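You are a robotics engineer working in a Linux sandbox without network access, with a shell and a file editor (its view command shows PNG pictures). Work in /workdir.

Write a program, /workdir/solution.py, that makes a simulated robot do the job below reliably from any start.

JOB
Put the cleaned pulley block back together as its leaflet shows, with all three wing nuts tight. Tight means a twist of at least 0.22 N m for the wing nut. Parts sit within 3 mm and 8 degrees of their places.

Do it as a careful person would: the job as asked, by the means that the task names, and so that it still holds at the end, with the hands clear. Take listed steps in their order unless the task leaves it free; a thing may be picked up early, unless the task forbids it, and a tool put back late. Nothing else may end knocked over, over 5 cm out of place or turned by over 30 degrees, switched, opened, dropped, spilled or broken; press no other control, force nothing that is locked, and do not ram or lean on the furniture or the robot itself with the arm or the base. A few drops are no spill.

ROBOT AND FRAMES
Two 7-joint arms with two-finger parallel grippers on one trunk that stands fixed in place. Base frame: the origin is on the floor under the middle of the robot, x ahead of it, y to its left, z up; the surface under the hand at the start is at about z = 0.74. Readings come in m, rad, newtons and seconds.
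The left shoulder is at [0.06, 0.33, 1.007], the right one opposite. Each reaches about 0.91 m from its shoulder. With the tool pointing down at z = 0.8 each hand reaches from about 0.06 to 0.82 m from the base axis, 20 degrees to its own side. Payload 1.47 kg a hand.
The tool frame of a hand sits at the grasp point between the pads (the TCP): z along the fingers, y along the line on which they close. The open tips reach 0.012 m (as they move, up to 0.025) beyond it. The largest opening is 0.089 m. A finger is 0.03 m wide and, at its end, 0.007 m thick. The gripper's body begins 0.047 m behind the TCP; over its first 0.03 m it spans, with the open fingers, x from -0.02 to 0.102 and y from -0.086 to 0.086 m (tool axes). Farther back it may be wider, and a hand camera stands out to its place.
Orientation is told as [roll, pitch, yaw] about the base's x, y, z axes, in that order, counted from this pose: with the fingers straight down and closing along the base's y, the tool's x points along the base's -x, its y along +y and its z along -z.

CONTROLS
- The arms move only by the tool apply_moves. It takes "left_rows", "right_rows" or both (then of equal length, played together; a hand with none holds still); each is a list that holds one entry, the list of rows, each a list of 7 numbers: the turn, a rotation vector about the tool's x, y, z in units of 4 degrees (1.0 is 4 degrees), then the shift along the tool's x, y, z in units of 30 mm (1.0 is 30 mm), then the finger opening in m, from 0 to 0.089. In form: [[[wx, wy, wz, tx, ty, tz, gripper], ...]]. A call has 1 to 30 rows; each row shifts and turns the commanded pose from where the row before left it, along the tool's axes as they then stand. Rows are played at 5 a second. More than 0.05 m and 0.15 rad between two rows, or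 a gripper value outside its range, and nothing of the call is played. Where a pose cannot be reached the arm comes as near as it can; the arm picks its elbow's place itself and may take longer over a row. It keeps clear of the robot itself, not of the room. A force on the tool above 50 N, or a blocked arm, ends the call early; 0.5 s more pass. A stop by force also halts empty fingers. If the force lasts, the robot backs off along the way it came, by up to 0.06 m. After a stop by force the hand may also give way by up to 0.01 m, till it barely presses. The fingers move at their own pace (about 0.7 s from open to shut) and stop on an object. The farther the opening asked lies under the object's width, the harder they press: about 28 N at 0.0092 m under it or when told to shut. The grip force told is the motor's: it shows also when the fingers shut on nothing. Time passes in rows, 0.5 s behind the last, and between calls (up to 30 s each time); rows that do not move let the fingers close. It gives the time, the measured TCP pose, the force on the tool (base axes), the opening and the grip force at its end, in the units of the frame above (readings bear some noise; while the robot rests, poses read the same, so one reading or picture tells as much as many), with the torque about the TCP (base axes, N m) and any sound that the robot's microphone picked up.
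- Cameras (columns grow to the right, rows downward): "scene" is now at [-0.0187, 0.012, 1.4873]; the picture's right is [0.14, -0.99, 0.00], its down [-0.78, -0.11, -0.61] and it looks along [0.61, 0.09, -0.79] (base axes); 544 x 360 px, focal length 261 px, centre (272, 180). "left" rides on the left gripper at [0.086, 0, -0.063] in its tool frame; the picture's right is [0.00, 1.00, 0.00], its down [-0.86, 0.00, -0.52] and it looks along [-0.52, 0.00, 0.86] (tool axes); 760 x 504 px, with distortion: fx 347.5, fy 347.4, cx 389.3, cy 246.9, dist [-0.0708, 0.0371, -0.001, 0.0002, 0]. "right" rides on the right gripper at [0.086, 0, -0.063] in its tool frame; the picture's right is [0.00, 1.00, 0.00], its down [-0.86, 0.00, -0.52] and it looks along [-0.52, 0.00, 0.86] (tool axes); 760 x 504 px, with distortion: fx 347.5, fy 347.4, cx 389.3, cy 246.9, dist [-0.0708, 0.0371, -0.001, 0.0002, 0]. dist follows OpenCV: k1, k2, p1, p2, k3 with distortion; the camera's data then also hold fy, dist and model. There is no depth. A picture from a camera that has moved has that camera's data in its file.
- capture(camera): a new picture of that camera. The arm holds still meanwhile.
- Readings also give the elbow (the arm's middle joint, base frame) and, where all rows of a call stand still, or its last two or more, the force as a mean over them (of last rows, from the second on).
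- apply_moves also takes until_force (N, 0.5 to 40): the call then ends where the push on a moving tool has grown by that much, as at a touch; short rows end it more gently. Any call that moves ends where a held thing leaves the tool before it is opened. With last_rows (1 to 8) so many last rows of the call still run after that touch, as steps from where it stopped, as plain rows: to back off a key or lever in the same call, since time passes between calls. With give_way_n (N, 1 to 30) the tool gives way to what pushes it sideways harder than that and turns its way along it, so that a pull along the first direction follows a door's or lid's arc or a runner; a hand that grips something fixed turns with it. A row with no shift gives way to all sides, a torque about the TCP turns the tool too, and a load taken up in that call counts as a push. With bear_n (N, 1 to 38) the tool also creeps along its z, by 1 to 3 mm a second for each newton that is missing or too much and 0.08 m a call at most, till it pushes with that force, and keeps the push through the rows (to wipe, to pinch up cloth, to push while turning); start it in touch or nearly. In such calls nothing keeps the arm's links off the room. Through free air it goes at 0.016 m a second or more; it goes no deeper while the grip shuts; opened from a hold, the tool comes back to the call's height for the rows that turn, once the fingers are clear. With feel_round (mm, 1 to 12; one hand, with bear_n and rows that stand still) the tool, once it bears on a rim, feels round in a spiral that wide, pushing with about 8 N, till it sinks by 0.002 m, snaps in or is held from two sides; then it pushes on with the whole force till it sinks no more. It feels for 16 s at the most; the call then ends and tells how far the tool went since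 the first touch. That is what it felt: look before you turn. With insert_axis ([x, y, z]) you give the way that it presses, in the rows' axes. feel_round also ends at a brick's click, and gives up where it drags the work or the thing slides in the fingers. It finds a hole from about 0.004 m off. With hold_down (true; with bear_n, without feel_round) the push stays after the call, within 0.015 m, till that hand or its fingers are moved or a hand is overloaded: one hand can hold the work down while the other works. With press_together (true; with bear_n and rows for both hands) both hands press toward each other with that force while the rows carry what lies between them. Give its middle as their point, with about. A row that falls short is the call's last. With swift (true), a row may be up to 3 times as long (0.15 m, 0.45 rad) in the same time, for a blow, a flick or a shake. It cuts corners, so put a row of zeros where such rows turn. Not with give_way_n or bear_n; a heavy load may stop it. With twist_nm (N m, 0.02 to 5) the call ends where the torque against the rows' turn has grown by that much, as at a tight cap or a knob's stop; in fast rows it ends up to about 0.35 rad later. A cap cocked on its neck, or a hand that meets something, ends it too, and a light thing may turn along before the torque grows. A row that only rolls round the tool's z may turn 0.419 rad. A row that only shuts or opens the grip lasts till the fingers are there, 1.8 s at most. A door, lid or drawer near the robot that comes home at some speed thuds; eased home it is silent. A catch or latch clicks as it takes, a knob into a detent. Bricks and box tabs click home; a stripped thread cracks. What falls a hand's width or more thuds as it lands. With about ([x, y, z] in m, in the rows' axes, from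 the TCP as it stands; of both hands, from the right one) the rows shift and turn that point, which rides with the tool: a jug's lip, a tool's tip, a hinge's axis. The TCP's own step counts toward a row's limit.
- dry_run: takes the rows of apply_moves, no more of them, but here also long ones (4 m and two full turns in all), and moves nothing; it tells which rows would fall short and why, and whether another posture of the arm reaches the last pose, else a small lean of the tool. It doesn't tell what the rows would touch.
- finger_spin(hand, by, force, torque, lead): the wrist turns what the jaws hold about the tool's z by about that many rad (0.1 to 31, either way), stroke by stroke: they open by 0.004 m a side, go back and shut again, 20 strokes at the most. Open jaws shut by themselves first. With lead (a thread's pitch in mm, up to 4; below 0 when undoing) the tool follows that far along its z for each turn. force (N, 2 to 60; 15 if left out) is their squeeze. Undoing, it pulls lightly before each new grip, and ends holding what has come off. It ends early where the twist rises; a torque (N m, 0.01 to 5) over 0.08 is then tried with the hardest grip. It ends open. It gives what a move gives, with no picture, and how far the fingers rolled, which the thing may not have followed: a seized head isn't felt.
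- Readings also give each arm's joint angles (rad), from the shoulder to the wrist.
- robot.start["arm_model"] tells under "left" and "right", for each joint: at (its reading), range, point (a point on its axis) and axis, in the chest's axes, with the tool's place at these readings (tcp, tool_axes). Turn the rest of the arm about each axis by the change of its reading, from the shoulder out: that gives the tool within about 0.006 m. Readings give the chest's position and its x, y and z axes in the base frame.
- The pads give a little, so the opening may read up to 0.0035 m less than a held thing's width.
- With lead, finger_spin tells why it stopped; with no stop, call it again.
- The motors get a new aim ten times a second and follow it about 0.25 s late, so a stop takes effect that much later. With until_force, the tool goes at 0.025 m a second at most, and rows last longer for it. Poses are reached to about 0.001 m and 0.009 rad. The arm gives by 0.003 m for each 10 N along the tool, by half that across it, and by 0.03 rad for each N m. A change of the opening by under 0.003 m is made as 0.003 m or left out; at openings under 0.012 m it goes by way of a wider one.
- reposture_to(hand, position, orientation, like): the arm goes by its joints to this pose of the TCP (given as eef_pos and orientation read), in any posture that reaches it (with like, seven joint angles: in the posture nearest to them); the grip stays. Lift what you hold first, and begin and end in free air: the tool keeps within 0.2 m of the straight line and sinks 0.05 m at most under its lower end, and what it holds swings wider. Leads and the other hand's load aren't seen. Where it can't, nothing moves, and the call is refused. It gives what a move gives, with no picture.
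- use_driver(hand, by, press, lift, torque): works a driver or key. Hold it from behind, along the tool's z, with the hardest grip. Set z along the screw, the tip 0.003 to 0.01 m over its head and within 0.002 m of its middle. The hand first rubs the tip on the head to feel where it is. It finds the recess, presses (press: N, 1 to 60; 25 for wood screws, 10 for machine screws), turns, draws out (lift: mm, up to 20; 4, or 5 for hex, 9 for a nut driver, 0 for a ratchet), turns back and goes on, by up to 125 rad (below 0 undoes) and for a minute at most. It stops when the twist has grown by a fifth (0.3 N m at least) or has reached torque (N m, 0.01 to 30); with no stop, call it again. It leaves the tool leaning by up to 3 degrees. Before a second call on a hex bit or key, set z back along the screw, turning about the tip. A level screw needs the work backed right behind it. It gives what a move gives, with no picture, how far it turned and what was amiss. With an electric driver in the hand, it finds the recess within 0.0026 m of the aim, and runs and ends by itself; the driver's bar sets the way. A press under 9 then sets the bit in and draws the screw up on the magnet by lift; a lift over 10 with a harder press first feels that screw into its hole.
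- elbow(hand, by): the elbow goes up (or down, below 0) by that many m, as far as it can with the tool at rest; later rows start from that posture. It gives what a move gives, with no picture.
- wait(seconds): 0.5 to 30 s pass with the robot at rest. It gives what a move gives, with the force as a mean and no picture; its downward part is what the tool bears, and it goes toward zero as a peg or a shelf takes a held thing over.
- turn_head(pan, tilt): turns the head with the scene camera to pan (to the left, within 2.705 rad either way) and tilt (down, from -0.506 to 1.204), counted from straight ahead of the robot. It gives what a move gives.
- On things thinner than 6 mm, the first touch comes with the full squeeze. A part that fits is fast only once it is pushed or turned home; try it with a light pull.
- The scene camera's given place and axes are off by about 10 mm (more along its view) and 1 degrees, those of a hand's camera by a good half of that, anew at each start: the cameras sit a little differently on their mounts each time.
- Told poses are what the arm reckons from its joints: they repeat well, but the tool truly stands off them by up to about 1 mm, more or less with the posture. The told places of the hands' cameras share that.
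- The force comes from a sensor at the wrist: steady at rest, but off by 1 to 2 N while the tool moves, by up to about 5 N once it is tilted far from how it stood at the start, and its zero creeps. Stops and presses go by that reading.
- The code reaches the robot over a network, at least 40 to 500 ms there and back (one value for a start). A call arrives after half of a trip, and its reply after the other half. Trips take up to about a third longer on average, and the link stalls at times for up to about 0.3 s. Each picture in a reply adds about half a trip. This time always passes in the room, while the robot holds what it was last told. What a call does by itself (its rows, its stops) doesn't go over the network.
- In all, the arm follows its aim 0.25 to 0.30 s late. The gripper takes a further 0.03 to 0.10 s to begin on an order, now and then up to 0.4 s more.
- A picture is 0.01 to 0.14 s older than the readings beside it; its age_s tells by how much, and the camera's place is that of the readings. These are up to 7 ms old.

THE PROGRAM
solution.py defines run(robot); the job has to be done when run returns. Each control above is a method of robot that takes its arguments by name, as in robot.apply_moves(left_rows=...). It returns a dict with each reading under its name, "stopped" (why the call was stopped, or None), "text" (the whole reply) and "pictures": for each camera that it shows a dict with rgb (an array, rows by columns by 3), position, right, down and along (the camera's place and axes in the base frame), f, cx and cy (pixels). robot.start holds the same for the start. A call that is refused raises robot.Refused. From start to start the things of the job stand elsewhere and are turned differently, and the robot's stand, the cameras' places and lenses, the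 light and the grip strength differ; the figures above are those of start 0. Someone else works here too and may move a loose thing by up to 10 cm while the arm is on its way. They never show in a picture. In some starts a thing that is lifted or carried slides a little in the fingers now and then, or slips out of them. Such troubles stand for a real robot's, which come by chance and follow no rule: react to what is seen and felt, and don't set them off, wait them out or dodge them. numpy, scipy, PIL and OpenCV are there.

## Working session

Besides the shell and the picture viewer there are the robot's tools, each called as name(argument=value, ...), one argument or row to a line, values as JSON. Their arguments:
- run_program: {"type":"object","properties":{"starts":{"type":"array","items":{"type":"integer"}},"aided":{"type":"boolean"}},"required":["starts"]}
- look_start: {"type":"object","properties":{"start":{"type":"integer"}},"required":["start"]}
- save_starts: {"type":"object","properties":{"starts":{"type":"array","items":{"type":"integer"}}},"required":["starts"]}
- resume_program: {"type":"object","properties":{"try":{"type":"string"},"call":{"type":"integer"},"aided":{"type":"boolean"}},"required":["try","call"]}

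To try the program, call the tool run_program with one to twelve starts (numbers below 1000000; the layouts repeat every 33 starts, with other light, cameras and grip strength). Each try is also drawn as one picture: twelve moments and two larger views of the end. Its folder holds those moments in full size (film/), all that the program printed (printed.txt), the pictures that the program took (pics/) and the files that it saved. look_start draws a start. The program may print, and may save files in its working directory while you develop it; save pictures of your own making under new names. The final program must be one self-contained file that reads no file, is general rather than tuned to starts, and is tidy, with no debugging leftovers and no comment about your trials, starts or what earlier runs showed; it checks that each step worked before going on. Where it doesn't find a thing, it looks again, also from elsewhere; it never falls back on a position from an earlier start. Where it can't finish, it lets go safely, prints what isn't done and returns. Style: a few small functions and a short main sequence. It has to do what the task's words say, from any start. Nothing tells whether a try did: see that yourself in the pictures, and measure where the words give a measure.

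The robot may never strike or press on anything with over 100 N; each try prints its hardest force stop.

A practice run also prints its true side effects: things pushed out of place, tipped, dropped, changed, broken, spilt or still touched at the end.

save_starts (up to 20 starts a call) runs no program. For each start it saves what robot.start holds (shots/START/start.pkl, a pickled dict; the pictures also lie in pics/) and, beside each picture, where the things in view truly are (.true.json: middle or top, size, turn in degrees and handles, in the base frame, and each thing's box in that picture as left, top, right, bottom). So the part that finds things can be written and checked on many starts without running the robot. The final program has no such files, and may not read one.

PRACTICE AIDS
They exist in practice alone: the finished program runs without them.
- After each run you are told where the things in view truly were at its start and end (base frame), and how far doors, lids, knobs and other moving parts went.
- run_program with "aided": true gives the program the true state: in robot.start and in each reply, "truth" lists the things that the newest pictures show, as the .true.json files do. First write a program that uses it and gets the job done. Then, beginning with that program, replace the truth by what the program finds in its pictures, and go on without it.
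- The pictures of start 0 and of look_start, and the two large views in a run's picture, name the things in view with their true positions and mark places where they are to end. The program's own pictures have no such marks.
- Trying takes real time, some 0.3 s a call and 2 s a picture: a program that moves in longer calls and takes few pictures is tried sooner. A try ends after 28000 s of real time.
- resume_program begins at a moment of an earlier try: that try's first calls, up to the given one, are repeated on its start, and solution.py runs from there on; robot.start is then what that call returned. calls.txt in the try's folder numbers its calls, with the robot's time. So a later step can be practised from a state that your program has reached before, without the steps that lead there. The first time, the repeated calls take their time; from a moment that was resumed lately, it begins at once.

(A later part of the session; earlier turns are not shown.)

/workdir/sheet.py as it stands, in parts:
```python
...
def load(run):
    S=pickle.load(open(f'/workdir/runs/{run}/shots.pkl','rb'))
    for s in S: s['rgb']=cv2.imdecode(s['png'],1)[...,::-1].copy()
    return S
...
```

View /workdir/v/a.png

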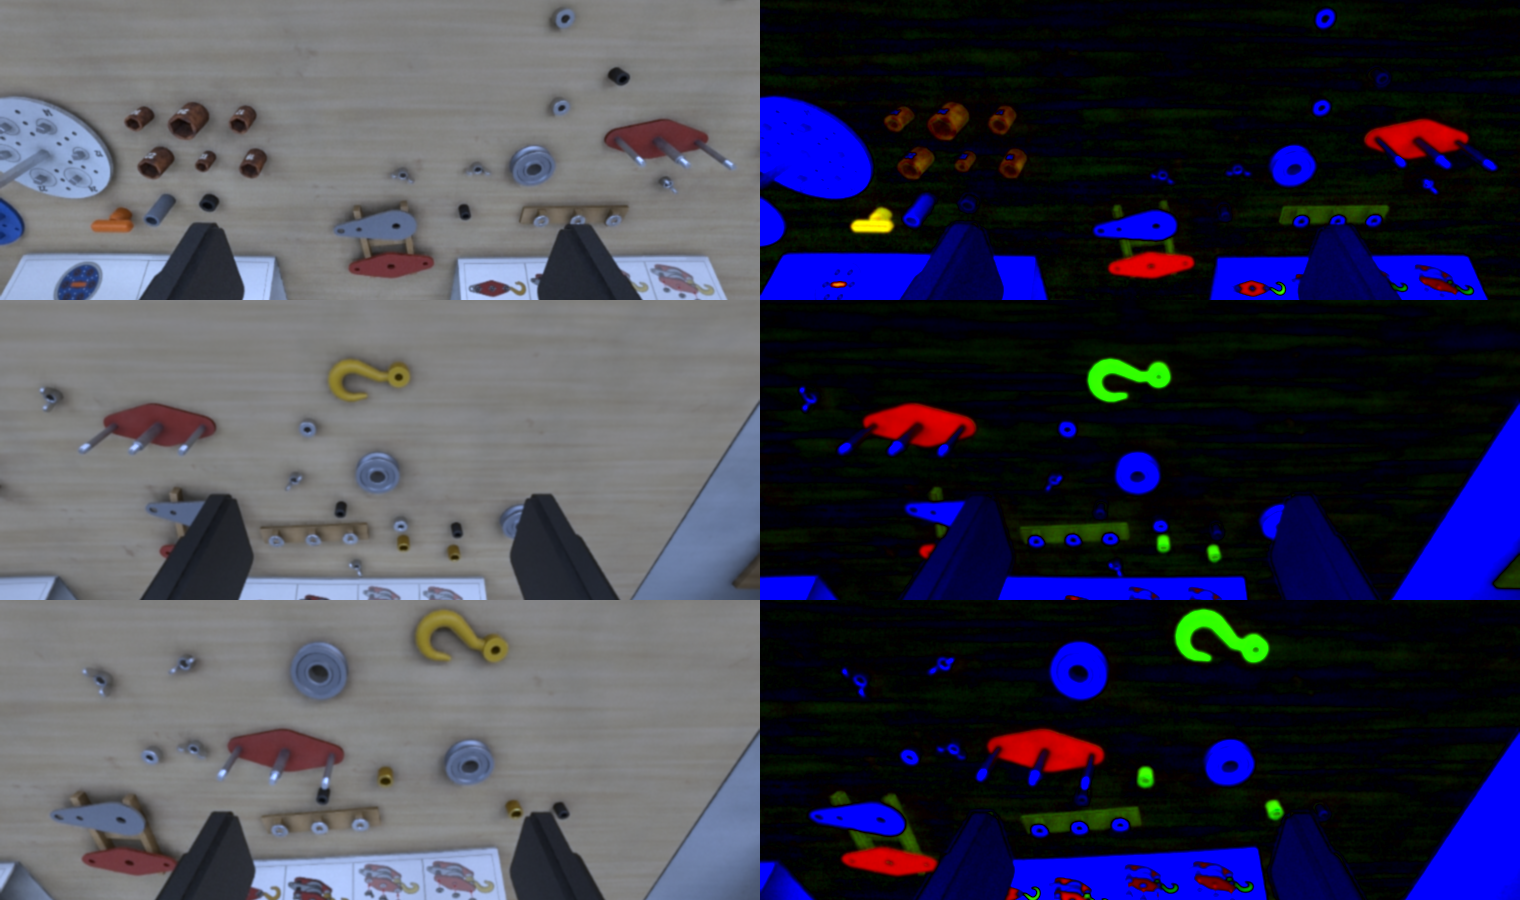

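```bash
mkdir -p /workdir/src; cd /workdir; cat > src/a_parts.py <<'E'
"""Puts the pulley block together as its leaflet shows and tightens the three wing nuts.

Lengths are in metres, except the sizes in the parts list, which are in millimetres.
A pose of a part is (x, y, height of its underside, yaw).
"""
from dataclasses import dataclass

import cv2
import numpy as np
from scipy.ndimage import distance_transform_edt, map_coordinates
from scipy.optimize import least_squares
from scipy.spatial.transform import Rotation

MM = 0.001
TABLE = 0.74
PIN_PITCH = 55 * MM
PIN_HEIGHT = 60 * MM


class Trouble(Exception):
    """A step has not worked."""


def heading(yaw):
    return np.array([np.cos(yaw), np.sin(yaw), 0.0])


def turn_z(yaw):
    return np.column_stack([heading(yaw), heading(yaw + np.pi / 2), [0, 0, 1]])


def wrap(angle, period=2 * np.pi):
    return (angle + period / 2) % period - period / 2


def placed(points, pose):
    return points @ turn_z(pose[3]).T + pose[:3]


def apart(a, b):
    return np.hypot(a[0] - b[0], a[1] - b[1])


# ---------------------------------------------------------------- the parts

def outline(discs):
    """Evenly spaced points on the convex hull of discs (x, y, radius), and their normals."""
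    discs = np.array(discs, float) * MM
    angles = np.linspace(0, 2 * np.pi, 721)
    normals = np.column_stack([np.cos(angles), np.sin(angles)])
    outer = discs[np.argmax(normals @ discs[:, :2].T + discs[:, 2], axis=1)]
    points = outer[:, :2] + normals * outer[:, 2:]
    run = np.r_[0, np.cumsum(np.linalg.norm(np.diff(points, axis=0), axis=1))]
    at = np.linspace(0, run[-1], int(np.clip(run[-1] / (1.5 * MM), 28, 110)), endpoint=False)
    return [np.column_stack([np.interp(at, run, c) for c in a.T]) for a in (points, normals)]


class Kind:
    """A kind of part: how it looks from above and where the fingers take it.

    solids: (discs, lowest height that shows its colour, top); holes: (x, radius, top).
    symmetry: the turn after which it looks the same, 0 if it is round.
    lies_at: height of its underside over the table; tips: of the fingertips over its underside.
    """

    def __init__(self, name, colour, solids, holes=(), symmetry=0.0, width=0, tips=3, grip_at=0,
                 lies_at=0, margin=3):
        self.name, self.colour, self.symmetry = name, colour, symmetry
        self.width, self.tips, self.grip_at = width * MM, tips * MM, grip_at * MM
        self.lies_at, self.margin = TABLE + lies_at * MM, margin * MM
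        self.solids = [(*outline(discs), low * MM, top * MM) for discs, low, top in solids]
        self.holes = [(*outline([(x, 0, r)]), top * MM) for x, r, top in holes]
        self.top = self.solids[0][3]
        self.radius = max(np.linalg.norm(s[0], axis=1).max() for s in self.solids)
        self.area = sum(cv2.contourArea(s[0].astype(np.float32)) for s in self.solids)

    def rim(self, eye):
        """The points of the outline that show from eye (in the part's axes), and their normals."""
        points, normals = [], []
        for solid in self.solids:
            xy, normal, low, top = solid
            free = np.ones(len(xy), bool)
            for other in self.solids:
                if other is not solid:
                    free &= (xy @ other[1].T - (other[0] * other[1]).sum(1)).max(1) > 0.2 * MM
            facing = ((eye[:2] - xy) * normal).sum(1) > 0
            points.append(np.c_[xy, np.where(facing, low, top)][free])
            normals.append(normal[free])
        for xy, normal, top in self.holes:
            points.append(np.c_[xy, np.full(len(xy), top)])
            normals.append(-normal)
        return np.vstack(points), np.pad(np.vstack(normals), ((0, 0), (0, 1)))


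RHOMBUS = [(-55, 0, 14), (0, 0, 30), (55, 0, 14)]
HOOK_BOW = [(11, 0, 5.3), (20.6, 0, 5.4), (42.3, -15.7, 7.3), (51, -17.7, 7.7), (61.5, -15.7, 7.8),
            (68.1, -9.3, 8), (70.5, 0, 8), (68.6, 9, 7), (63.1, 16.5, 5.8), (54.8, 19.7, 4.8),
            (46.5, 19.7, 4.2), (41, 19.8, 2.5)]

CHEEK = Kind("cheek plate", "red", [(RHOMBUS, 0.5, 5)], symmetry=np.pi, width=12, tips=22)
PINS = Kind("pins", "grey", [([(x, 0, 3.1)], 60, 60) for x in (0, -55, 55)], symmetry=np.pi,
            margin=1)
COLLAR = Kind("collar", "grey", [([(0, 0, 9.7)], 12, 12)], [(0, 4.6, 12)], width=20)
SPACER = Kind("spacer", "black", [([(0, 0, 7.9)], 0, 18)], width=16)
BUSH = Kind("bush", "yellow", [([(0, 0, 9.4)], 0, 18)], [(0, 6.4, 18)], width=19)
SHEAVE = Kind("sheave", "grey", [([(0, 0, 27.6)], 2, 17)], [(0, 10, 17)], width=56, tips=2)
HOOK = Kind("hook", "yellow", [([(0, 0, 12)], 0, 16)] + [
    (pair, 8, 8) for pair in zip(HOOK_BOW, HOOK_BOW[1:])], [(0, 4.5, 16)], symmetry=2 * np.pi,
    width=24, tips=2.5)
MIDDLE = Kind("middle plate", "grey", [([(0, 0, 29.9), (82, 0, 10.8)], 4, 4)],
              [(0, 6.4, 4), (55, 4.5, 4), (82, 5.4, 4)], symmetry=2 * np.pi, width=60, tips=-2.5,
              grip_at=9, lies_at=14)
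COVER = Kind("cover plate", "red", [(RHOMBUS, 0.5, 5)], [(-55, 4.5, 5), (0, 6.4, 5), (55, 4.5, 5)],
             symmetry=np.pi, width=60, tips=-2.5, lies_at=14)
WASHER = Kind("washer", "grey", [([(0, 0, 10.9)], 2, 2)], [(0, 4.6, 2)], width=22, tips=-3,
              lies_at=15)
NUT = Kind("wing nut", "grey", [([(0, 0, 6.3)], 9, 9)] + [
    ([(9 * s, 0, 1.7), (15 * s, 0, 1.7)], 16.5, 16.5) for s in (-1, 1)], [(0, 4, 9)],
    symmetry=np.pi, width=14, tips=2)
KINDS = [CHEEK, COLLAR, SPACER, BUSH, SHEAVE, HOOK, MIDDLE, COVER, WASHER, NUT]


@dataclass(eq=False)
class Thing:
    kind: Kind
    pose: np.ndarray
    score: float

E
cat > src/b_vision.py <<'E'

# ---------------------------------------------------------------- seeing

def colour_layers(rgb):
    """How red, yellow, grey and black each pixel is: 0 on bare wood, about 1 or more on a part."""
    image = cv2.GaussianBlur(rgb.astype(np.float32), (0, 0), 0.7) + 1
    small = cv2.resize(image, None, fx=1 / 8, fy=1 / 8, interpolation=cv2.INTER_AREA)
    hue, light = np.log(small[..., [0, 2]] / small[..., [1]]), small.mean(2)
    warm = (np.abs(hue - [0.14, -0.27]) < [0.16, 0.2]).all(2) & (light > 0.6 * np.median(light))
    warm |= warm.sum() < 50
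    wood = np.linalg.norm(hue - np.median(hue[warm], axis=0), axis=2) < 0.08
    wood = (wood & (light > 0.55 * np.median(light[warm])))[..., None].astype(np.float32)
    local = cv2.GaussianBlur(small * wood, (0, 0), 5) + 1e-3 * np.median(small[warm], axis=0)
    local /= cv2.GaussianBlur(wood, (0, 0), 5)[..., None] + 1e-3
    r, g, b = np.moveaxis(image / cv2.resize(local, image.shape[1::-1]), 2, 0)
    return {"red": (r - g) / 0.35, "yellow": (g - b) / 0.3, "grey": (b - r) / 0.22,
            "black": (0.7 - np.maximum(r, b)) / 0.35}


class View:
    """A hand camera's picture; mount corrects the camera's told place and axes."""

    def __init__(self, picture, mount):
        self.layers = colour_layers(picture["rgb"])
        axes = np.column_stack([picture[k] for k in ("right", "down", "along")])
        self.told_axes = Rotation.from_matrix(axes).as_matrix()
        self.told_eye = np.array(picture["position"])
        self.focal = np.array([picture["f"], picture.get("fy", picture["f"])])
        self.middle = np.array([picture["cx"], picture["cy"]])
        self.distortion = picture.get("dist", np.zeros(5))
        self.clear = np.pad(np.ones(np.array(picture["rgb"].shape[:2]) - 6, np.float32), 3)
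        self.remount(mount)

    def remount(self, mount):
        self.eye = self.told_eye + self.told_axes @ mount[:3]
        self.axes = self.told_axes @ Rotation.from_rotvec(mount[3:]).as_matrix()

    def project(self, points):
        local = (points - self.eye) @ self.axes
        x, y = (np.clip(local[..., i] / np.maximum(local[..., 2], MM), -2, 2) for i in (0, 1))
        k1, k2, p1, p2, k3 = self.distortion
        r = x * x + y * y
        bulge = 1 + r * (k1 + r * (k2 + r * k3))
        return np.stack([x * bulge + 2 * p1 * x * y + p2 * (r + 2 * x * x),
                         y * bulge + 2 * p2 * x * y + p1 * (r + 2 * y * y)],
                        -1) * self.focal + self.middle

    def slide(self, points, z):
        """Where the lines of sight through points meet the height z."""
        return self.eye + (points - self.eye) * (z - self.eye[2]) / (points[..., 2:] - self.eye[2])

    def hide(self, points):
        """Marks what lies behind a convex body as not seen."""
        hull = cv2.convexHull(self.project(points).astype(np.int32))
        cv2.fillConvexPoly(self.clear, hull, 0)

    def from_above(self, xs, ys, z):
        """The colour layers, and "clear", on a level grid with x along its columns."""
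        pixels = self.project(np.stack(np.meshgrid(xs, ys, z), -1)[:, :, 0]).astype(np.float32)
        clear = cv2.remap(self.clear, pixels, None, cv2.INTER_NEAREST)
        flat = {colour: np.clip(cv2.remap(layer, pixels, None, cv2.INTER_LINEAR), 0, 1) * clear
                for colour, layer in self.layers.items()}
        return flat, clear


def silhouette(view, kind, pose, cell, half):
    """The part as the view would show it at the height of its top, centred on its origin."""
    def polygon(xy, *heights):
        points = placed(np.vstack([np.c_[xy, np.full(len(xy), z)] for z in heights]), pose)
        cells = (view.slide(points, pose[2] + kind.top)[:, :2] - pose[:2]) / cell + half
        return cv2.convexHull(np.round(4 * cells + 1.5).astype(np.int32))

    shape = np.zeros((8 * half + 4,) * 2, np.float32)
    for xy, _, low, top in kind.solids:
        cv2.fillConvexPoly(shape, polygon(xy, low, top), 1)
    for xy, _, top in kind.holes:
        cv2.fillConvexPoly(shape, polygon(xy, top), 0)
    return cv2.resize(shape, None, fx=0.25, fy=0.25, interpolation=cv2.INTER_AREA)


def match(view, kind, pose, reach, turn=np.pi):
    """The best fit of the part's silhouette within reach and turn of pose, as a Thing."""
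    cell = min(kind.margin / 2.5, max(kind.radius / 30, 0.5 * MM))
    half = int((kind.radius + kind.margin + 0.015) / cell)
    span = np.arange(-half - int(reach / cell), half + int(reach / cell) + 1) * cell
    layer = view.from_above(pose[0] + span, pose[1] + span, pose[2] + kind.top)[0][kind.colour]
    band = cv2.getStructuringElement(cv2.MORPH_ELLIPSE, (2 * round(kind.margin / cell) + 1,) * 2)

    def fit(yaw):
        shape = silhouette(view, kind, np.r_[pose[:3], yaw], cell, half)
        weight = cv2.dilate((shape > 0.5).astype(np.float32), band)
        weight /= weight.sum()
        shape -= (shape * weight).sum()
        mean, square, cross = (cv2.matchTemplate(a, b, cv2.TM_CCORR) for a, b in (
            (layer, weight), (layer * layer, weight), (layer, shape * weight)))
        scores = cross / np.sqrt((square - mean ** 2 + 0.004) * (shape ** 2 * weight).sum())
        _, score, _, at = cv2.minMaxLoc(scores)
        xy = pose[:2] + (np.array(at) - int(reach / cell)) * cell
        return Thing(kind, np.r_[xy, pose[2], yaw], score)

    def best(yaws):
        return max(map(fit, yaws), key=lambda thing: thing.score)

    if not kind.symmetry:
        return fit(pose[3])
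    step = min(1.5 * kind.margin / kind.radius, 0.2)
    count = int(min(turn, kind.symmetry / 2) / step + 0.5)
    rough = best(pose[3] + step * np.arange(-count, count + 1))
    return best(rough.pose[3] + step * np.linspace(-0.4, 0.4, 5))


def find_edges(view, kind, pose, reach):
    """Looks within reach pixels for the part's outline.

    Returns the share of its visible length that was found, and a function that gives the
    distances in pixels between these edges and the outline at any pose.
    """
    points, normals = kind.rim(turn_z(-pose[3]) @ (view.eye - pose[:3]))
    pixels = view.project(placed(points, pose))
    along = view.project(placed(points + np.cross([0, 0, 1e-4], normals), pose)) - pixels
    out = along[:, ::-1] * [-1, 1] / np.linalg.norm(along, axis=1, keepdims=True)
    steps = np.arange(-reach - 1, reach + 1.01, 0.125)
    lines = (pixels[:, None] + steps[:, None] * out[:, None]).T[::-1]
    profile = map_coordinates(view.layers[kind.colour], lines, order=1, mode="nearest").T
    visible = map_coordinates(view.clear, lines, order=0).min(0) > 0
    fall = profile[:, :-16] - profile[:, 16:]
    at = fall.argmax(1)
    found = visible & (fall.max(1) > 0.12) & (at > 0) & (at < fall.shape[1] - 1)
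    edges = pixels + steps[at + 8, None] * out

    def misses(other):
        return ((view.project(placed(points[found], other)) - edges[found]) * out[found]).sum(1)

    return found.sum() / max(visible.sum(), 0.3 * len(points)), misses


def refine(view, kind, pose, free=(0, 1), reaches=(4, 2.5)):
    """Fits the outline to the picture's edges; the score is the share of it that agrees."""
    ways = [np.eye(4)[way] if np.isscalar(way) else np.r_[way, 0] for way in free]
    ways = np.array(ways + [[0, 0, 0, 1 / kind.radius]] * bool(kind.symmetry))
    for reach in reaches:
        share, misses = find_edges(view, kind, pose, reach)
        if share < 0.2:
            return Thing(kind, pose, 0.0)
        fit = least_squares(lambda x: misses(pose + MM * x @ ways), np.zeros(len(ways)),
                            loss="cauchy", f_scale=reach / 5)
        pose = pose + MM * fit.x @ ways
    return Thing(kind, pose, share * np.mean(np.abs(fit.fun) < 1))


def solve_mount(views, mount, pose):
    """The camera's mounting error and the cheek plate's pose that fit all these views of it."""
    x = np.r_[mount, pose[[0, 1, 3]]]
    for reach in (30, 16, 8, 4, 3):
        for view in views:
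            view.remount(x[:6])
        found = [find_edges(view, CHEEK, np.insert(x[6:], 2, TABLE), reach) for view in views]

        def misses(step):
            trial = x + step * MM
            for view in views:
                view.remount(trial[:6])
            return np.concatenate([f(np.insert(trial[6:], 2, TABLE)) for _, f in found])

        if min(share for share, _ in found) < 0.3:
            raise Trouble("the cheek plate does not show in every view")
        fit = least_squares(misses, np.zeros(9), loss="cauchy", f_scale=max(0.4, reach / 8))
        x = x + fit.x * MM
    if np.median(np.abs(fit.fun)) > 0.6:
        raise Trouble("the views of the cheek plate disagree")
    return x[:6], np.insert(x[6:], 2, TABLE)


def recognise(view, flat, xs, ys):
    """The parts that show in a view; flat holds its colour layers on the grid xs, ys."""
    things, cell = [], xs[1] - xs[0]
    for colour, layer in flat.items():
        mask = cv2.morphologyEx((layer > 0.55).astype(np.uint8), cv2.MORPH_CLOSE, np.ones((3, 3)))
        count, labels, stats, centres = cv2.connectedComponentsWithStats(mask)
        others = np.max([flat[c] for c in flat if c not in (colour, "black")], axis=0) > 0.7
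        for i in range(1, count):
            area = stats[i, cv2.CC_STAT_AREA] * cell ** 2
            kinds = [k for k in KINDS if k.colour == colour and 0.35 < area / k.area < 3]
            if not kinds:
                continue
            blob = (labels == i).astype(np.uint8)
            if others[cv2.dilate(blob, np.ones((5, 5))) > blob].mean() > 0.45:
                continue
            spot = np.r_[np.array([xs[0], ys[0]]) + centres[i] * cell, TABLE + 0.012]
            fits = [match(view, k, np.r_[view.slide(spot, k.lies_at + k.top)[:2], k.lies_at, 0],
                          max(0.012, 0.65 * k.radius)) for k in kinds]
            things.append(max(fits, key=lambda thing: thing.score))
    return [thing for thing in things if thing.score > 0.6]

E
cat > tdet.py <<'E'
import pickle,json,time,sys,collections
exec(open('src/a_parts.py').read()+open('src/b_vision.py').read())
from dev import pose as tpose
xs=np.arange(0.15,1.0,0.002);ys=np.arange(-0.6,0.75,0.002)
NM={'red pinned cheek plate':CHEEK,'grooved sheave':SHEAVE,'brass bush':BUSH,'tall black spacer':SPACER,'short silver collar':COLLAR,'yellow hook':HOOK,'grey middle plate':MIDDLE,'red cover plate':COVER,'wide washer':WASHER,'wing nut':NUT}
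st=collections.defaultdict(list);t0=time.time();wh=[]
for s in range(33):
    d=pickle.load(open(f'shots/{s}/start.pkl','rb'));T={}
    for c in('scene','left','right'):
        for t in json.load(open(f'shots/{s}/pics/000_{c}.true.json'))['things']: T[(t['name'],*t['centre'])]=t
    for h in('left','right'):
        v=View(d['pictures'][h],np.zeros(6));p,R=tpose(d,h)
        m=np.median(d['pictures'][h]['rgb'][:150].reshape(-1,3),0);wh.append(np.log(m[[0,2]]/m[1]))
        for sg in(1,-1):
            v.hide(p+np.array([[x,sg*y,z] for x in(-.024,.024) for y,z in((.036,.02),(.06,.02),(.036,-.04),(.1,-.04))])@R.T)
        flat,clear=v.from_above(xs,ys,0.752);th=recognise(v,flat,xs,ys)
        for t in th:
            c=placed(np.array([0.034 if t.kind in(HOOK,MIDDLE) else 0,0,0]),t.pose)
            near=min(T.values(),key=lambda q:apart(q['centre'],c));dd=apart(near['centre'],c)
            ang=np.degrees(np.arctan(apart(c,v.eye)/(v.eye[2]-.75)))
            if dd<0.025 and NM[near['name']] is t.kind: st[t.kind.name].append((t.score,dd))
            elif t.kind is NUT and dd>0.025: st['nut?'].append((t.score,0))
            else: print(s,h,'WRONG',t.kind.name,t.pose[:2].round(3),round(t.score,2),near['name'] if dd<0.025 else '-','ang',int(ang))
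        for q in T.values():
            c=np.array(q['centre']);r=q['size'][0]/2+0.005
            uv=v.project(c+np.array([[r,r,0],[-r,r,0],[r,-r,0],[-r,-r,0],[0,0,0]]));ok=map_coordinates(v.clear,uv.T[::-1],order=0).min()>0
            ang=np.degrees(np.arctan(apart(c,v.eye)/(v.eye[2]-.75)))
            if ok and ang<48 and not any(apart(t.pose,c)<0.06 and t.kind is NM[q['name']] for t in th): print(s,h,'MISS',q['name'],c,'ang',int(ang))
for k,v in st.items(): v=np.array(v);print(k,len(v),np.percentile(v[:,0],[0,10,50,90]).round(2),v[:,1].max().round(3))
print((time.time()-t0)/66,np.min(wh,0),np.max(wh,0))
E
python3 tdet.py > tdet.out; grep -c WRONG tdet.out; grep -c MISS tdet.out; grep WRONG tdet.out | awk '{k=$4" -> "$(NF-2); n[k]++} END{for(k in n)print k,n[k]}'; grep MISS tdet.out | awk '{print $4,$5}' | sort | uniq -c; tail -12 tdet.out
```

```text
146
95
spacer -> - 22
collar -> - 1
washer -> collar 84
cheek -> plate 15
spacer -> plate 1
collar -> nut 1
washer -> - 3
cheek -> - 2
cover -> plate 16
middle -> - 1
      1 grey middle
      5 red cover
     13 red pinned
     68 short silver
      7 wing nut
      1 yellow hook
hook 24 [0.6  0.65 0.77 0.86] 0.021
bush 85 [0.61 0.65 0.69 0.79] 0.023
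nut? 65 [0.6  0.61 0.69 0.77] 0.0
collar 8 [0.77 0.79 0.83 0.86] 0.017
sheave 77 [0.64 0.73 0.82 0.87] 0.018
washer 90 [0.65 0.71 0.76 0.83] 0.021
wing nut 40 [0.62 0.64 0.69 0.79] 0.017
spacer 92 [0.77 0.84 0.88 0.92] 0.017
middle plate 34 [0.61 0.64 0.77 0.84] 0.022
cover plate 11 [0.78 0.78 0.82 0.84] 0.014
cheek plate 22 [0.6  0.61 0.66 0.69] 0.024
3.7297877434528237 [ 0.04969967 -0.33647224] [ 0.21217452 -0.15684247]
```

```bash
cd /workdir && ls && cat src/a_parts.py && cat src/b_vision.py
```

```text
__pycache__
cal0.py
cam.py
dev.py
m0.npy
meas.py
meas2.py
ov.py
pics
rect.py
runs
sheet.py
shots
solution.py
src
start0
t1.py
t2.py
tab.py
tab2.py
tdet.out
tdet.py
v
"""Puts the pulley block together as its leaflet shows and tightens the three wing nuts.

Lengths are in metres, except the sizes in the parts list, which are in millimetres.
A pose of a part is (x, y, height of its underside, yaw).
"""
from dataclasses import dataclass

import cv2
import numpy as np
from scipy.ndimage import distance_transform_edt, map_coordinates
from scipy.optimize import least_squares
from scipy.spatial.transform import Rotation

MM = 0.001
TABLE = 0.74
PIN_PITCH = 55 * MM
PIN_HEIGHT = 60 * MM


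class Trouble(Exception):
    """A step has not worked."""


def heading(yaw):
    return np.array([np.cos(yaw), np.sin(yaw), 0.0])


def turn_z(yaw):
    return np.column_stack([heading(yaw), heading(yaw + np.pi / 2), [0, 0, 1]])


def wrap(angle, period=2 * np.pi):
    return (angle + period / 2) % period - period / 2


def placed(points, pose):
    return points @ turn_z(pose[3]).T + pose[:3]


def apart(a, b):
    return np.hypot(a[0] - b[0], a[1] - b[1])


# ---------------------------------------------------------------- the parts

def outline(discs):
    """Evenly spaced points on the convex hull of discs (x, y, radius), and their normals."""
    discs = np.array(discs, float) * MM
    angles = np.linspace(0, 2 * np.pi, 721)
    normals = np.column_stack([np.cos(angles), np.sin(angles)])
    outer = discs[np.argmax(normals @ discs[:, :2].T + discs[:, 2], axis=1)]
    points = outer[:, :2] + normals * outer[:, 2:]
    run = np.r_[0, np.cumsum(np.linalg.norm(np.diff(points, axis=0), axis=1))]
    at = np.linspace(0, run[-1], int(np.clip(run[-1] / (1.5 * MM), 28, 110)), endpoint=False)
    return [np.column_stack([np.interp(at, run, c) for c in a.T]) for a in (points, normals)]


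class Kind:
    """A kind of part: how it looks from above and where the fingers take it.

    solids: (discs, lowest height that shows its colour, top); holes: (x, radius, top).
    symmetry: the turn after which it looks the same, 0 if it is round.
    lies_at: height of its underside over the table; tips: of the fingertips over its underside.
    """

    def __init__(self, name, colour, solids, holes=(), symmetry=0.0, width=0, tips=3, grip_at=0,
                 lies_at=0, margin=3):
        self.name, self.colour, self.symmetry = name, colour, symmetry
        self.width, self.tips, self.grip_at = width * MM, tips * MM, grip_at * MM
        self.lies_at, self.margin = TABLE + lies_at * MM, margin * MM
        self.solids = [(*outline(discs), low * MM, top * MM) for discs, low, top in solids]
        self.holes = [(*outline([(x, 0, r)]), top * MM) for x, r, top in holes]
        self.top = self.solids[0][3]
        self.radius = max(np.linalg.norm(s[0], axis=1).max() for s in self.solids)
        self.area = sum(cv2.contourArea(s[0].astype(np.float32)) for s in self.solids)

    def rim(self, eye):
        """The points of the outline that show from eye (in the part's axes), and their normals."""
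        points, normals = [], []
        for solid in self.solids:
            xy, normal, low, top = solid
            free = np.ones(len(xy), bool)
            for other in self.solids:
                if other is not solid:
                    free &= (xy @ other[1].T - (other[0] * other[1]).sum(1)).max(1) > 0.2 * MM
            facing = ((eye[:2] - xy) * normal).sum(1) > 0
            points.append(np.c_[xy, np.where(facing, low, top)][free])
            normals.append(normal[free])
        for xy, normal, top in self.holes:
            points.append(np.c_[xy, np.full(len(xy), top)])
            normals.append(-normal)
        return np.vstack(points), np.pad(np.vstack(normals), ((0, 0), (0, 1)))


RHOMBUS = [(-55, 0, 14), (0, 0, 30), (55, 0, 14)]
HOOK_BOW = [(11, 0, 5.3), (20.6, 0, 5.4), (42.3, -15.7, 7.3), (51, -17.7, 7.7), (61.5, -15.7, 7.8),
            (68.1, -9.3, 8), (70.5, 0, 8), (68.6, 9, 7), (63.1, 16.5, 5.8), (54.8, 19.7, 4.8),
            (46.5, 19.7, 4.2), (41, 19.8, 2.5)]

CHEEK = Kind("cheek plate", "red", [(RHOMBUS, 0.5, 5)], symmetry=np.pi, width=12, tips=22)
PINS = Kind("pins", "grey", [([(x, 0, 3.1)], 60, 60) for x in (0, -55, 55)], symmetry=np.pi,
            margin=1)
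COLLAR = Kind("collar", "grey", [([(0, 0, 9.7)], 12, 12)], [(0, 4.6, 12)], width=20)
SPACER = Kind("spacer", "black", [([(0, 0, 7.9)], 0, 18)], width=16)
BUSH = Kind("bush", "yellow", [([(0, 0, 9.4)], 0, 18)], [(0, 6.4, 18)], width=19)
SHEAVE = Kind("sheave", "grey", [([(0, 0, 27.6)], 2, 17)], [(0, 10, 17)], width=56, tips=2)
HOOK = Kind("hook", "yellow", [([(0, 0, 12)], 0, 16)] + [
    (pair, 8, 8) for pair in zip(HOOK_BOW, HOOK_BOW[1:])], [(0, 4.5, 16)], symmetry=2 * np.pi,
    width=24, tips=2.5)
MIDDLE = Kind("middle plate", "grey", [([(0, 0, 29.9), (82, 0, 10.8)], 4, 4)],
              [(0, 6.4, 4), (55, 4.5, 4), (82, 5.4, 4)], symmetry=2 * np.pi, width=60, tips=-2.5,
              grip_at=9, lies_at=14)
COVER = Kind("cover plate", "red", [(RHOMBUS, 0.5, 5)], [(-55, 4.5, 5), (0, 6.4, 5), (55, 4.5, 5)],
             symmetry=np.pi, width=60, tips=-2.5, lies_at=14)
WASHER = Kind("washer", "grey", [([(0, 0, 10.9)], 2, 2)], [(0, 4.6, 2)], width=22, tips=-3,
              lies_at=15)
NUT = Kind("wing nut", "grey", [([(0, 0, 6.3)], 9, 9)] + [
    ([(9 * s, 0, 1.7), (15 * s, 0, 1.7)], 16.5, 16.5) for s in (-1, 1)], [(0, 4, 9)],
    symmetry=np.pi, width=14, tips=2)
KINDS = [CHEEK, COLLAR, SPACER, BUSH, SHEAVE, HOOK, MIDDLE, COVER, WASHER, NUT]


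@dataclass(eq=False)
class Thing:
    kind: Kind
    pose: np.ndarray
    score: float


# ---------------------------------------------------------------- seeing

def colour_layers(rgb):
    """How red, yellow, grey and black each pixel is: 0 on bare wood, about 1 or more on a part."""
    image = cv2.GaussianBlur(rgb.astype(np.float32), (0, 0), 0.7) + 1
    small = cv2.resize(image, None, fx=1 / 8, fy=1 / 8, interpolation=cv2.INTER_AREA)
    hue, light = np.log(small[..., [0, 2]] / small[..., [1]]), small.mean(2)
    warm = (np.abs(hue - [0.14, -0.27]) < [0.16, 0.2]).all(2) & (light > 0.6 * np.median(light))
    warm |= warm.sum() < 50
    wood = np.linalg.norm(hue - np.median(hue[warm], axis=0), axis=2) < 0.08
    wood = (wood & (light > 0.55 * np.median(light[warm])))[..., None].astype(np.float32)
    local = cv2.GaussianBlur(small * wood, (0, 0), 5) + 1e-3 * np.median(small[warm], axis=0)
    local /= cv2.GaussianBlur(wood, (0, 0), 5)[..., None] + 1e-3
    r, g, b = np.moveaxis(image / cv2.resize(local, image.shape[1::-1]), 2, 0)
    return {"red": (r - g) / 0.35, "yellow": (g - b) / 0.3, "grey": (b - r) / 0.22,
            "black": (0.7 - np.maximum(r, b)) / 0.35}


class View:
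    """A hand camera's picture; mount corrects the camera's told place and axes."""

    def __init__(self, picture, mount):
        self.layers = colour_layers(picture["rgb"])
        axes = np.column_stack([picture[k] for k in ("right", "down", "along")])
        self.told_axes = Rotation.from_matrix(axes).as_matrix()
        self.told_eye = np.array(picture["position"])
        self.focal = np.array([picture["f"], picture.get("fy", picture["f"])])
        self.middle = np.array([picture["cx"], picture["cy"]])
        self.distortion = picture.get("dist", np.zeros(5))
        self.clear = np.pad(np.ones(np.array(picture["rgb"].shape[:2]) - 6, np.float32), 3)
        self.remount(mount)

    def remount(self, mount):
        self.eye = self.told_eye + self.told_axes @ mount[:3]
        self.axes = self.told_axes @ Rotation.from_rotvec(mount[3:]).as_matrix()

    def project(self, points):
        local = (points - self.eye) @ self.axes
        x, y = (np.clip(local[..., i] / np.maximum(local[..., 2], MM), -2, 2) for i in (0, 1))
        k1, k2, p1, p2, k3 = self.distortion
        r = x * x + y * y
        bulge = 1 + r * (k1 + r * (k2 + r * k3))
        return np.stack([x * bulge + 2 * p1 * x * y + p2 * (r + 2 * x * x),
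                         y * bulge + 2 * p2 * x * y + p1 * (r + 2 * y * y)],
                        -1) * self.focal + self.middle

    def slide(self, points, z):
        """Where the lines of sight through points meet the height z."""
        return self.eye + (points - self.eye) * (z - self.eye[2]) / (points[..., 2:] - self.eye[2])

    def hide(self, points):
        """Marks what lies behind a convex body as not seen."""
        hull = cv2.convexHull(self.project(points).astype(np.int32))
        cv2.fillConvexPoly(self.clear, hull, 0)

    def from_above(self, xs, ys, z):
        """The colour layers, and "clear", on a level grid with x along its columns."""
        pixels = self.project(np.stack(np.meshgrid(xs, ys, z), -1)[:, :, 0]).astype(np.float32)
        clear = cv2.remap(self.clear, pixels, None, cv2.INTER_NEAREST)
        flat = {colour: np.clip(cv2.remap(layer, pixels, None, cv2.INTER_LINEAR), 0, 1) * clear
                for colour, layer in self.layers.items()}
        return flat, clear


def silhouette(view, kind, pose, cell, half):
    """The part as the view would show it at the height of its top, centred on its origin."""
    def polygon(xy, *heights):
        points = placed(np.vstack([np.c_[xy, np.full(len(xy), z)] for z in heights]), pose)
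        cells = (view.slide(points, pose[2] + kind.top)[:, :2] - pose[:2]) / cell + half
        return cv2.convexHull(np.round(4 * cells + 1.5).astype(np.int32))

    shape = np.zeros((8 * half + 4,) * 2, np.float32)
    for xy, _, low, top in kind.solids:
        cv2.fillConvexPoly(shape, polygon(xy, low, top), 1)
    for xy, _, top in kind.holes:
        cv2.fillConvexPoly(shape, polygon(xy, top), 0)
    return cv2.resize(shape, None, fx=0.25, fy=0.25, interpolation=cv2.INTER_AREA)


def match(view, kind, pose, reach, turn=np.pi):
    """The best fit of the part's silhouette within reach and turn of pose, as a Thing."""
    cell = min(kind.margin / 2.5, max(kind.radius / 30, 0.5 * MM))
    half = int((kind.radius + kind.margin + 0.015) / cell)
    span = np.arange(-half - int(reach / cell), half + int(reach / cell) + 1) * cell
    layer = view.from_above(pose[0] + span, pose[1] + span, pose[2] + kind.top)[0][kind.colour]
    band = cv2.getStructuringElement(cv2.MORPH_ELLIPSE, (2 * round(kind.margin / cell) + 1,) * 2)

    def fit(yaw):
        shape = silhouette(view, kind, np.r_[pose[:3], yaw], cell, half)
        weight = cv2.dilate((shape > 0.5).astype(np.float32), band)
        weight /= weight.sum()
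        shape -= (shape * weight).sum()
        mean, square, cross = (cv2.matchTemplate(a, b, cv2.TM_CCORR) for a, b in (
            (layer, weight), (layer * layer, weight), (layer, shape * weight)))
        scores = cross / np.sqrt((square - mean ** 2 + 0.004) * (shape ** 2 * weight).sum())
        _, score, _, at = cv2.minMaxLoc(scores)
        xy = pose[:2] + (np.array(at) - int(reach / cell)) * cell
        return Thing(kind, np.r_[xy, pose[2], yaw], score)

    def best(yaws):
        return max(map(fit, yaws), key=lambda thing: thing.score)

    if not kind.symmetry:
        return fit(pose[3])
    step = min(1.5 * kind.margin / kind.radius, 0.2)
    count = int(min(turn, kind.symmetry / 2) / step + 0.5)
    rough = best(pose[3] + step * np.arange(-count, count + 1))
    return best(rough.pose[3] + step * np.linspace(-0.4, 0.4, 5))


def find_edges(view, kind, pose, reach):
    """Looks within reach pixels for the part's outline.

    Returns the share of its visible length that was found, and a function that gives the
    distances in pixels between these edges and the outline at any pose.
    """
    points, normals = kind.rim(turn_z(-pose[3]) @ (view.eye - pose[:3]))
    pixels = view.project(placed(points, pose))
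    along = view.project(placed(points + np.cross([0, 0, 1e-4], normals), pose)) - pixels
    out = along[:, ::-1] * [-1, 1] / np.linalg.norm(along, axis=1, keepdims=True)
    steps = np.arange(-reach - 1, reach + 1.01, 0.125)
    lines = (pixels[:, None] + steps[:, None] * out[:, None]).T[::-1]
    profile = map_coordinates(view.layers[kind.colour], lines, order=1, mode="nearest").T
    visible = map_coordinates(view.clear, lines, order=0).min(0) > 0
    fall = profile[:, :-16] - profile[:, 16:]
    at = fall.argmax(1)
    found = visible & (fall.max(1) > 0.12) & (at > 0) & (at < fall.shape[1] - 1)
    edges = pixels + steps[at + 8, None] * out

    def misses(other):
        return ((view.project(placed(points[found], other)) - edges[found]) * out[found]).sum(1)

    return found.sum() / max(visible.sum(), 0.3 * len(points)), misses


def refine(view, kind, pose, free=(0, 1), reaches=(4, 2.5)):
    """Fits the outline to the picture's edges; the score is the share of it that agrees."""
    ways = [np.eye(4)[way] if np.isscalar(way) else np.r_[way, 0] for way in free]
    ways = np.array(ways + [[0, 0, 0, 1 / kind.radius]] * bool(kind.symmetry))
    for reach in reaches:
        share, misses = find_edges(view, kind, pose, reach)
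        if share < 0.2:
            return Thing(kind, pose, 0.0)
        fit = least_squares(lambda x: misses(pose + MM * x @ ways), np.zeros(len(ways)),
                            loss="cauchy", f_scale=reach / 5)
        pose = pose + MM * fit.x @ ways
    return Thing(kind, pose, share * np.mean(np.abs(fit.fun) < 1))


def solve_mount(views, mount, pose):
    """The camera's mounting error and the cheek plate's pose that fit all these views of it."""
    x = np.r_[mount, pose[[0, 1, 3]]]
    for reach in (30, 16, 8, 4, 3):
        for view in views:
            view.remount(x[:6])
        found = [find_edges(view, CHEEK, np.insert(x[6:], 2, TABLE), reach) for view in views]

        def misses(step):
            trial = x + step * MM
            for view in views:
                view.remount(trial[:6])
            return np.concatenate([f(np.insert(trial[6:], 2, TABLE)) for _, f in found])

        if min(share for share, _ in found) < 0.3:
            raise Trouble("the cheek plate does not show in every view")
        fit = least_squares(misses, np.zeros(9), loss="cauchy", f_scale=max(0.4, reach / 8))
        x = x + fit.x * MM
    if np.median(np.abs(fit.fun)) > 0.6:
        raise Trouble("the views of the cheek plate disagree")
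    return x[:6], np.insert(x[6:], 2, TABLE)


def recognise(view, flat, xs, ys):
    """The parts that show in a view; flat holds its colour layers on the grid xs, ys."""
    things, cell = [], xs[1] - xs[0]
    for colour, layer in flat.items():
        mask = cv2.morphologyEx((layer > 0.55).astype(np.uint8), cv2.MORPH_CLOSE, np.ones((3, 3)))
        count, labels, stats, centres = cv2.connectedComponentsWithStats(mask)
        others = np.max([flat[c] for c in flat if c not in (colour, "black")], axis=0) > 0.7
        for i in range(1, count):
            area = stats[i, cv2.CC_STAT_AREA] * cell ** 2
            kinds = [k for k in KINDS if k.colour == colour and 0.35 < area / k.area < 3]
            if not kinds:
                continue
            blob = (labels == i).astype(np.uint8)
            if others[cv2.dilate(blob, np.ones((5, 5))) > blob].mean() > 0.45:
                continue
            spot = np.r_[np.array([xs[0], ys[0]]) + centres[i] * cell, TABLE + 0.012]
            fits = [match(view, k, np.r_[view.slide(spot, k.lies_at + k.top)[:2], k.lies_at, 0],
                          max(0.012, 0.65 * k.radius)) for k in kinds]
            things.append(max(fits, key=lambda thing: thing.score))
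    return [thing for thing in things if thing.score > 0.6]
```

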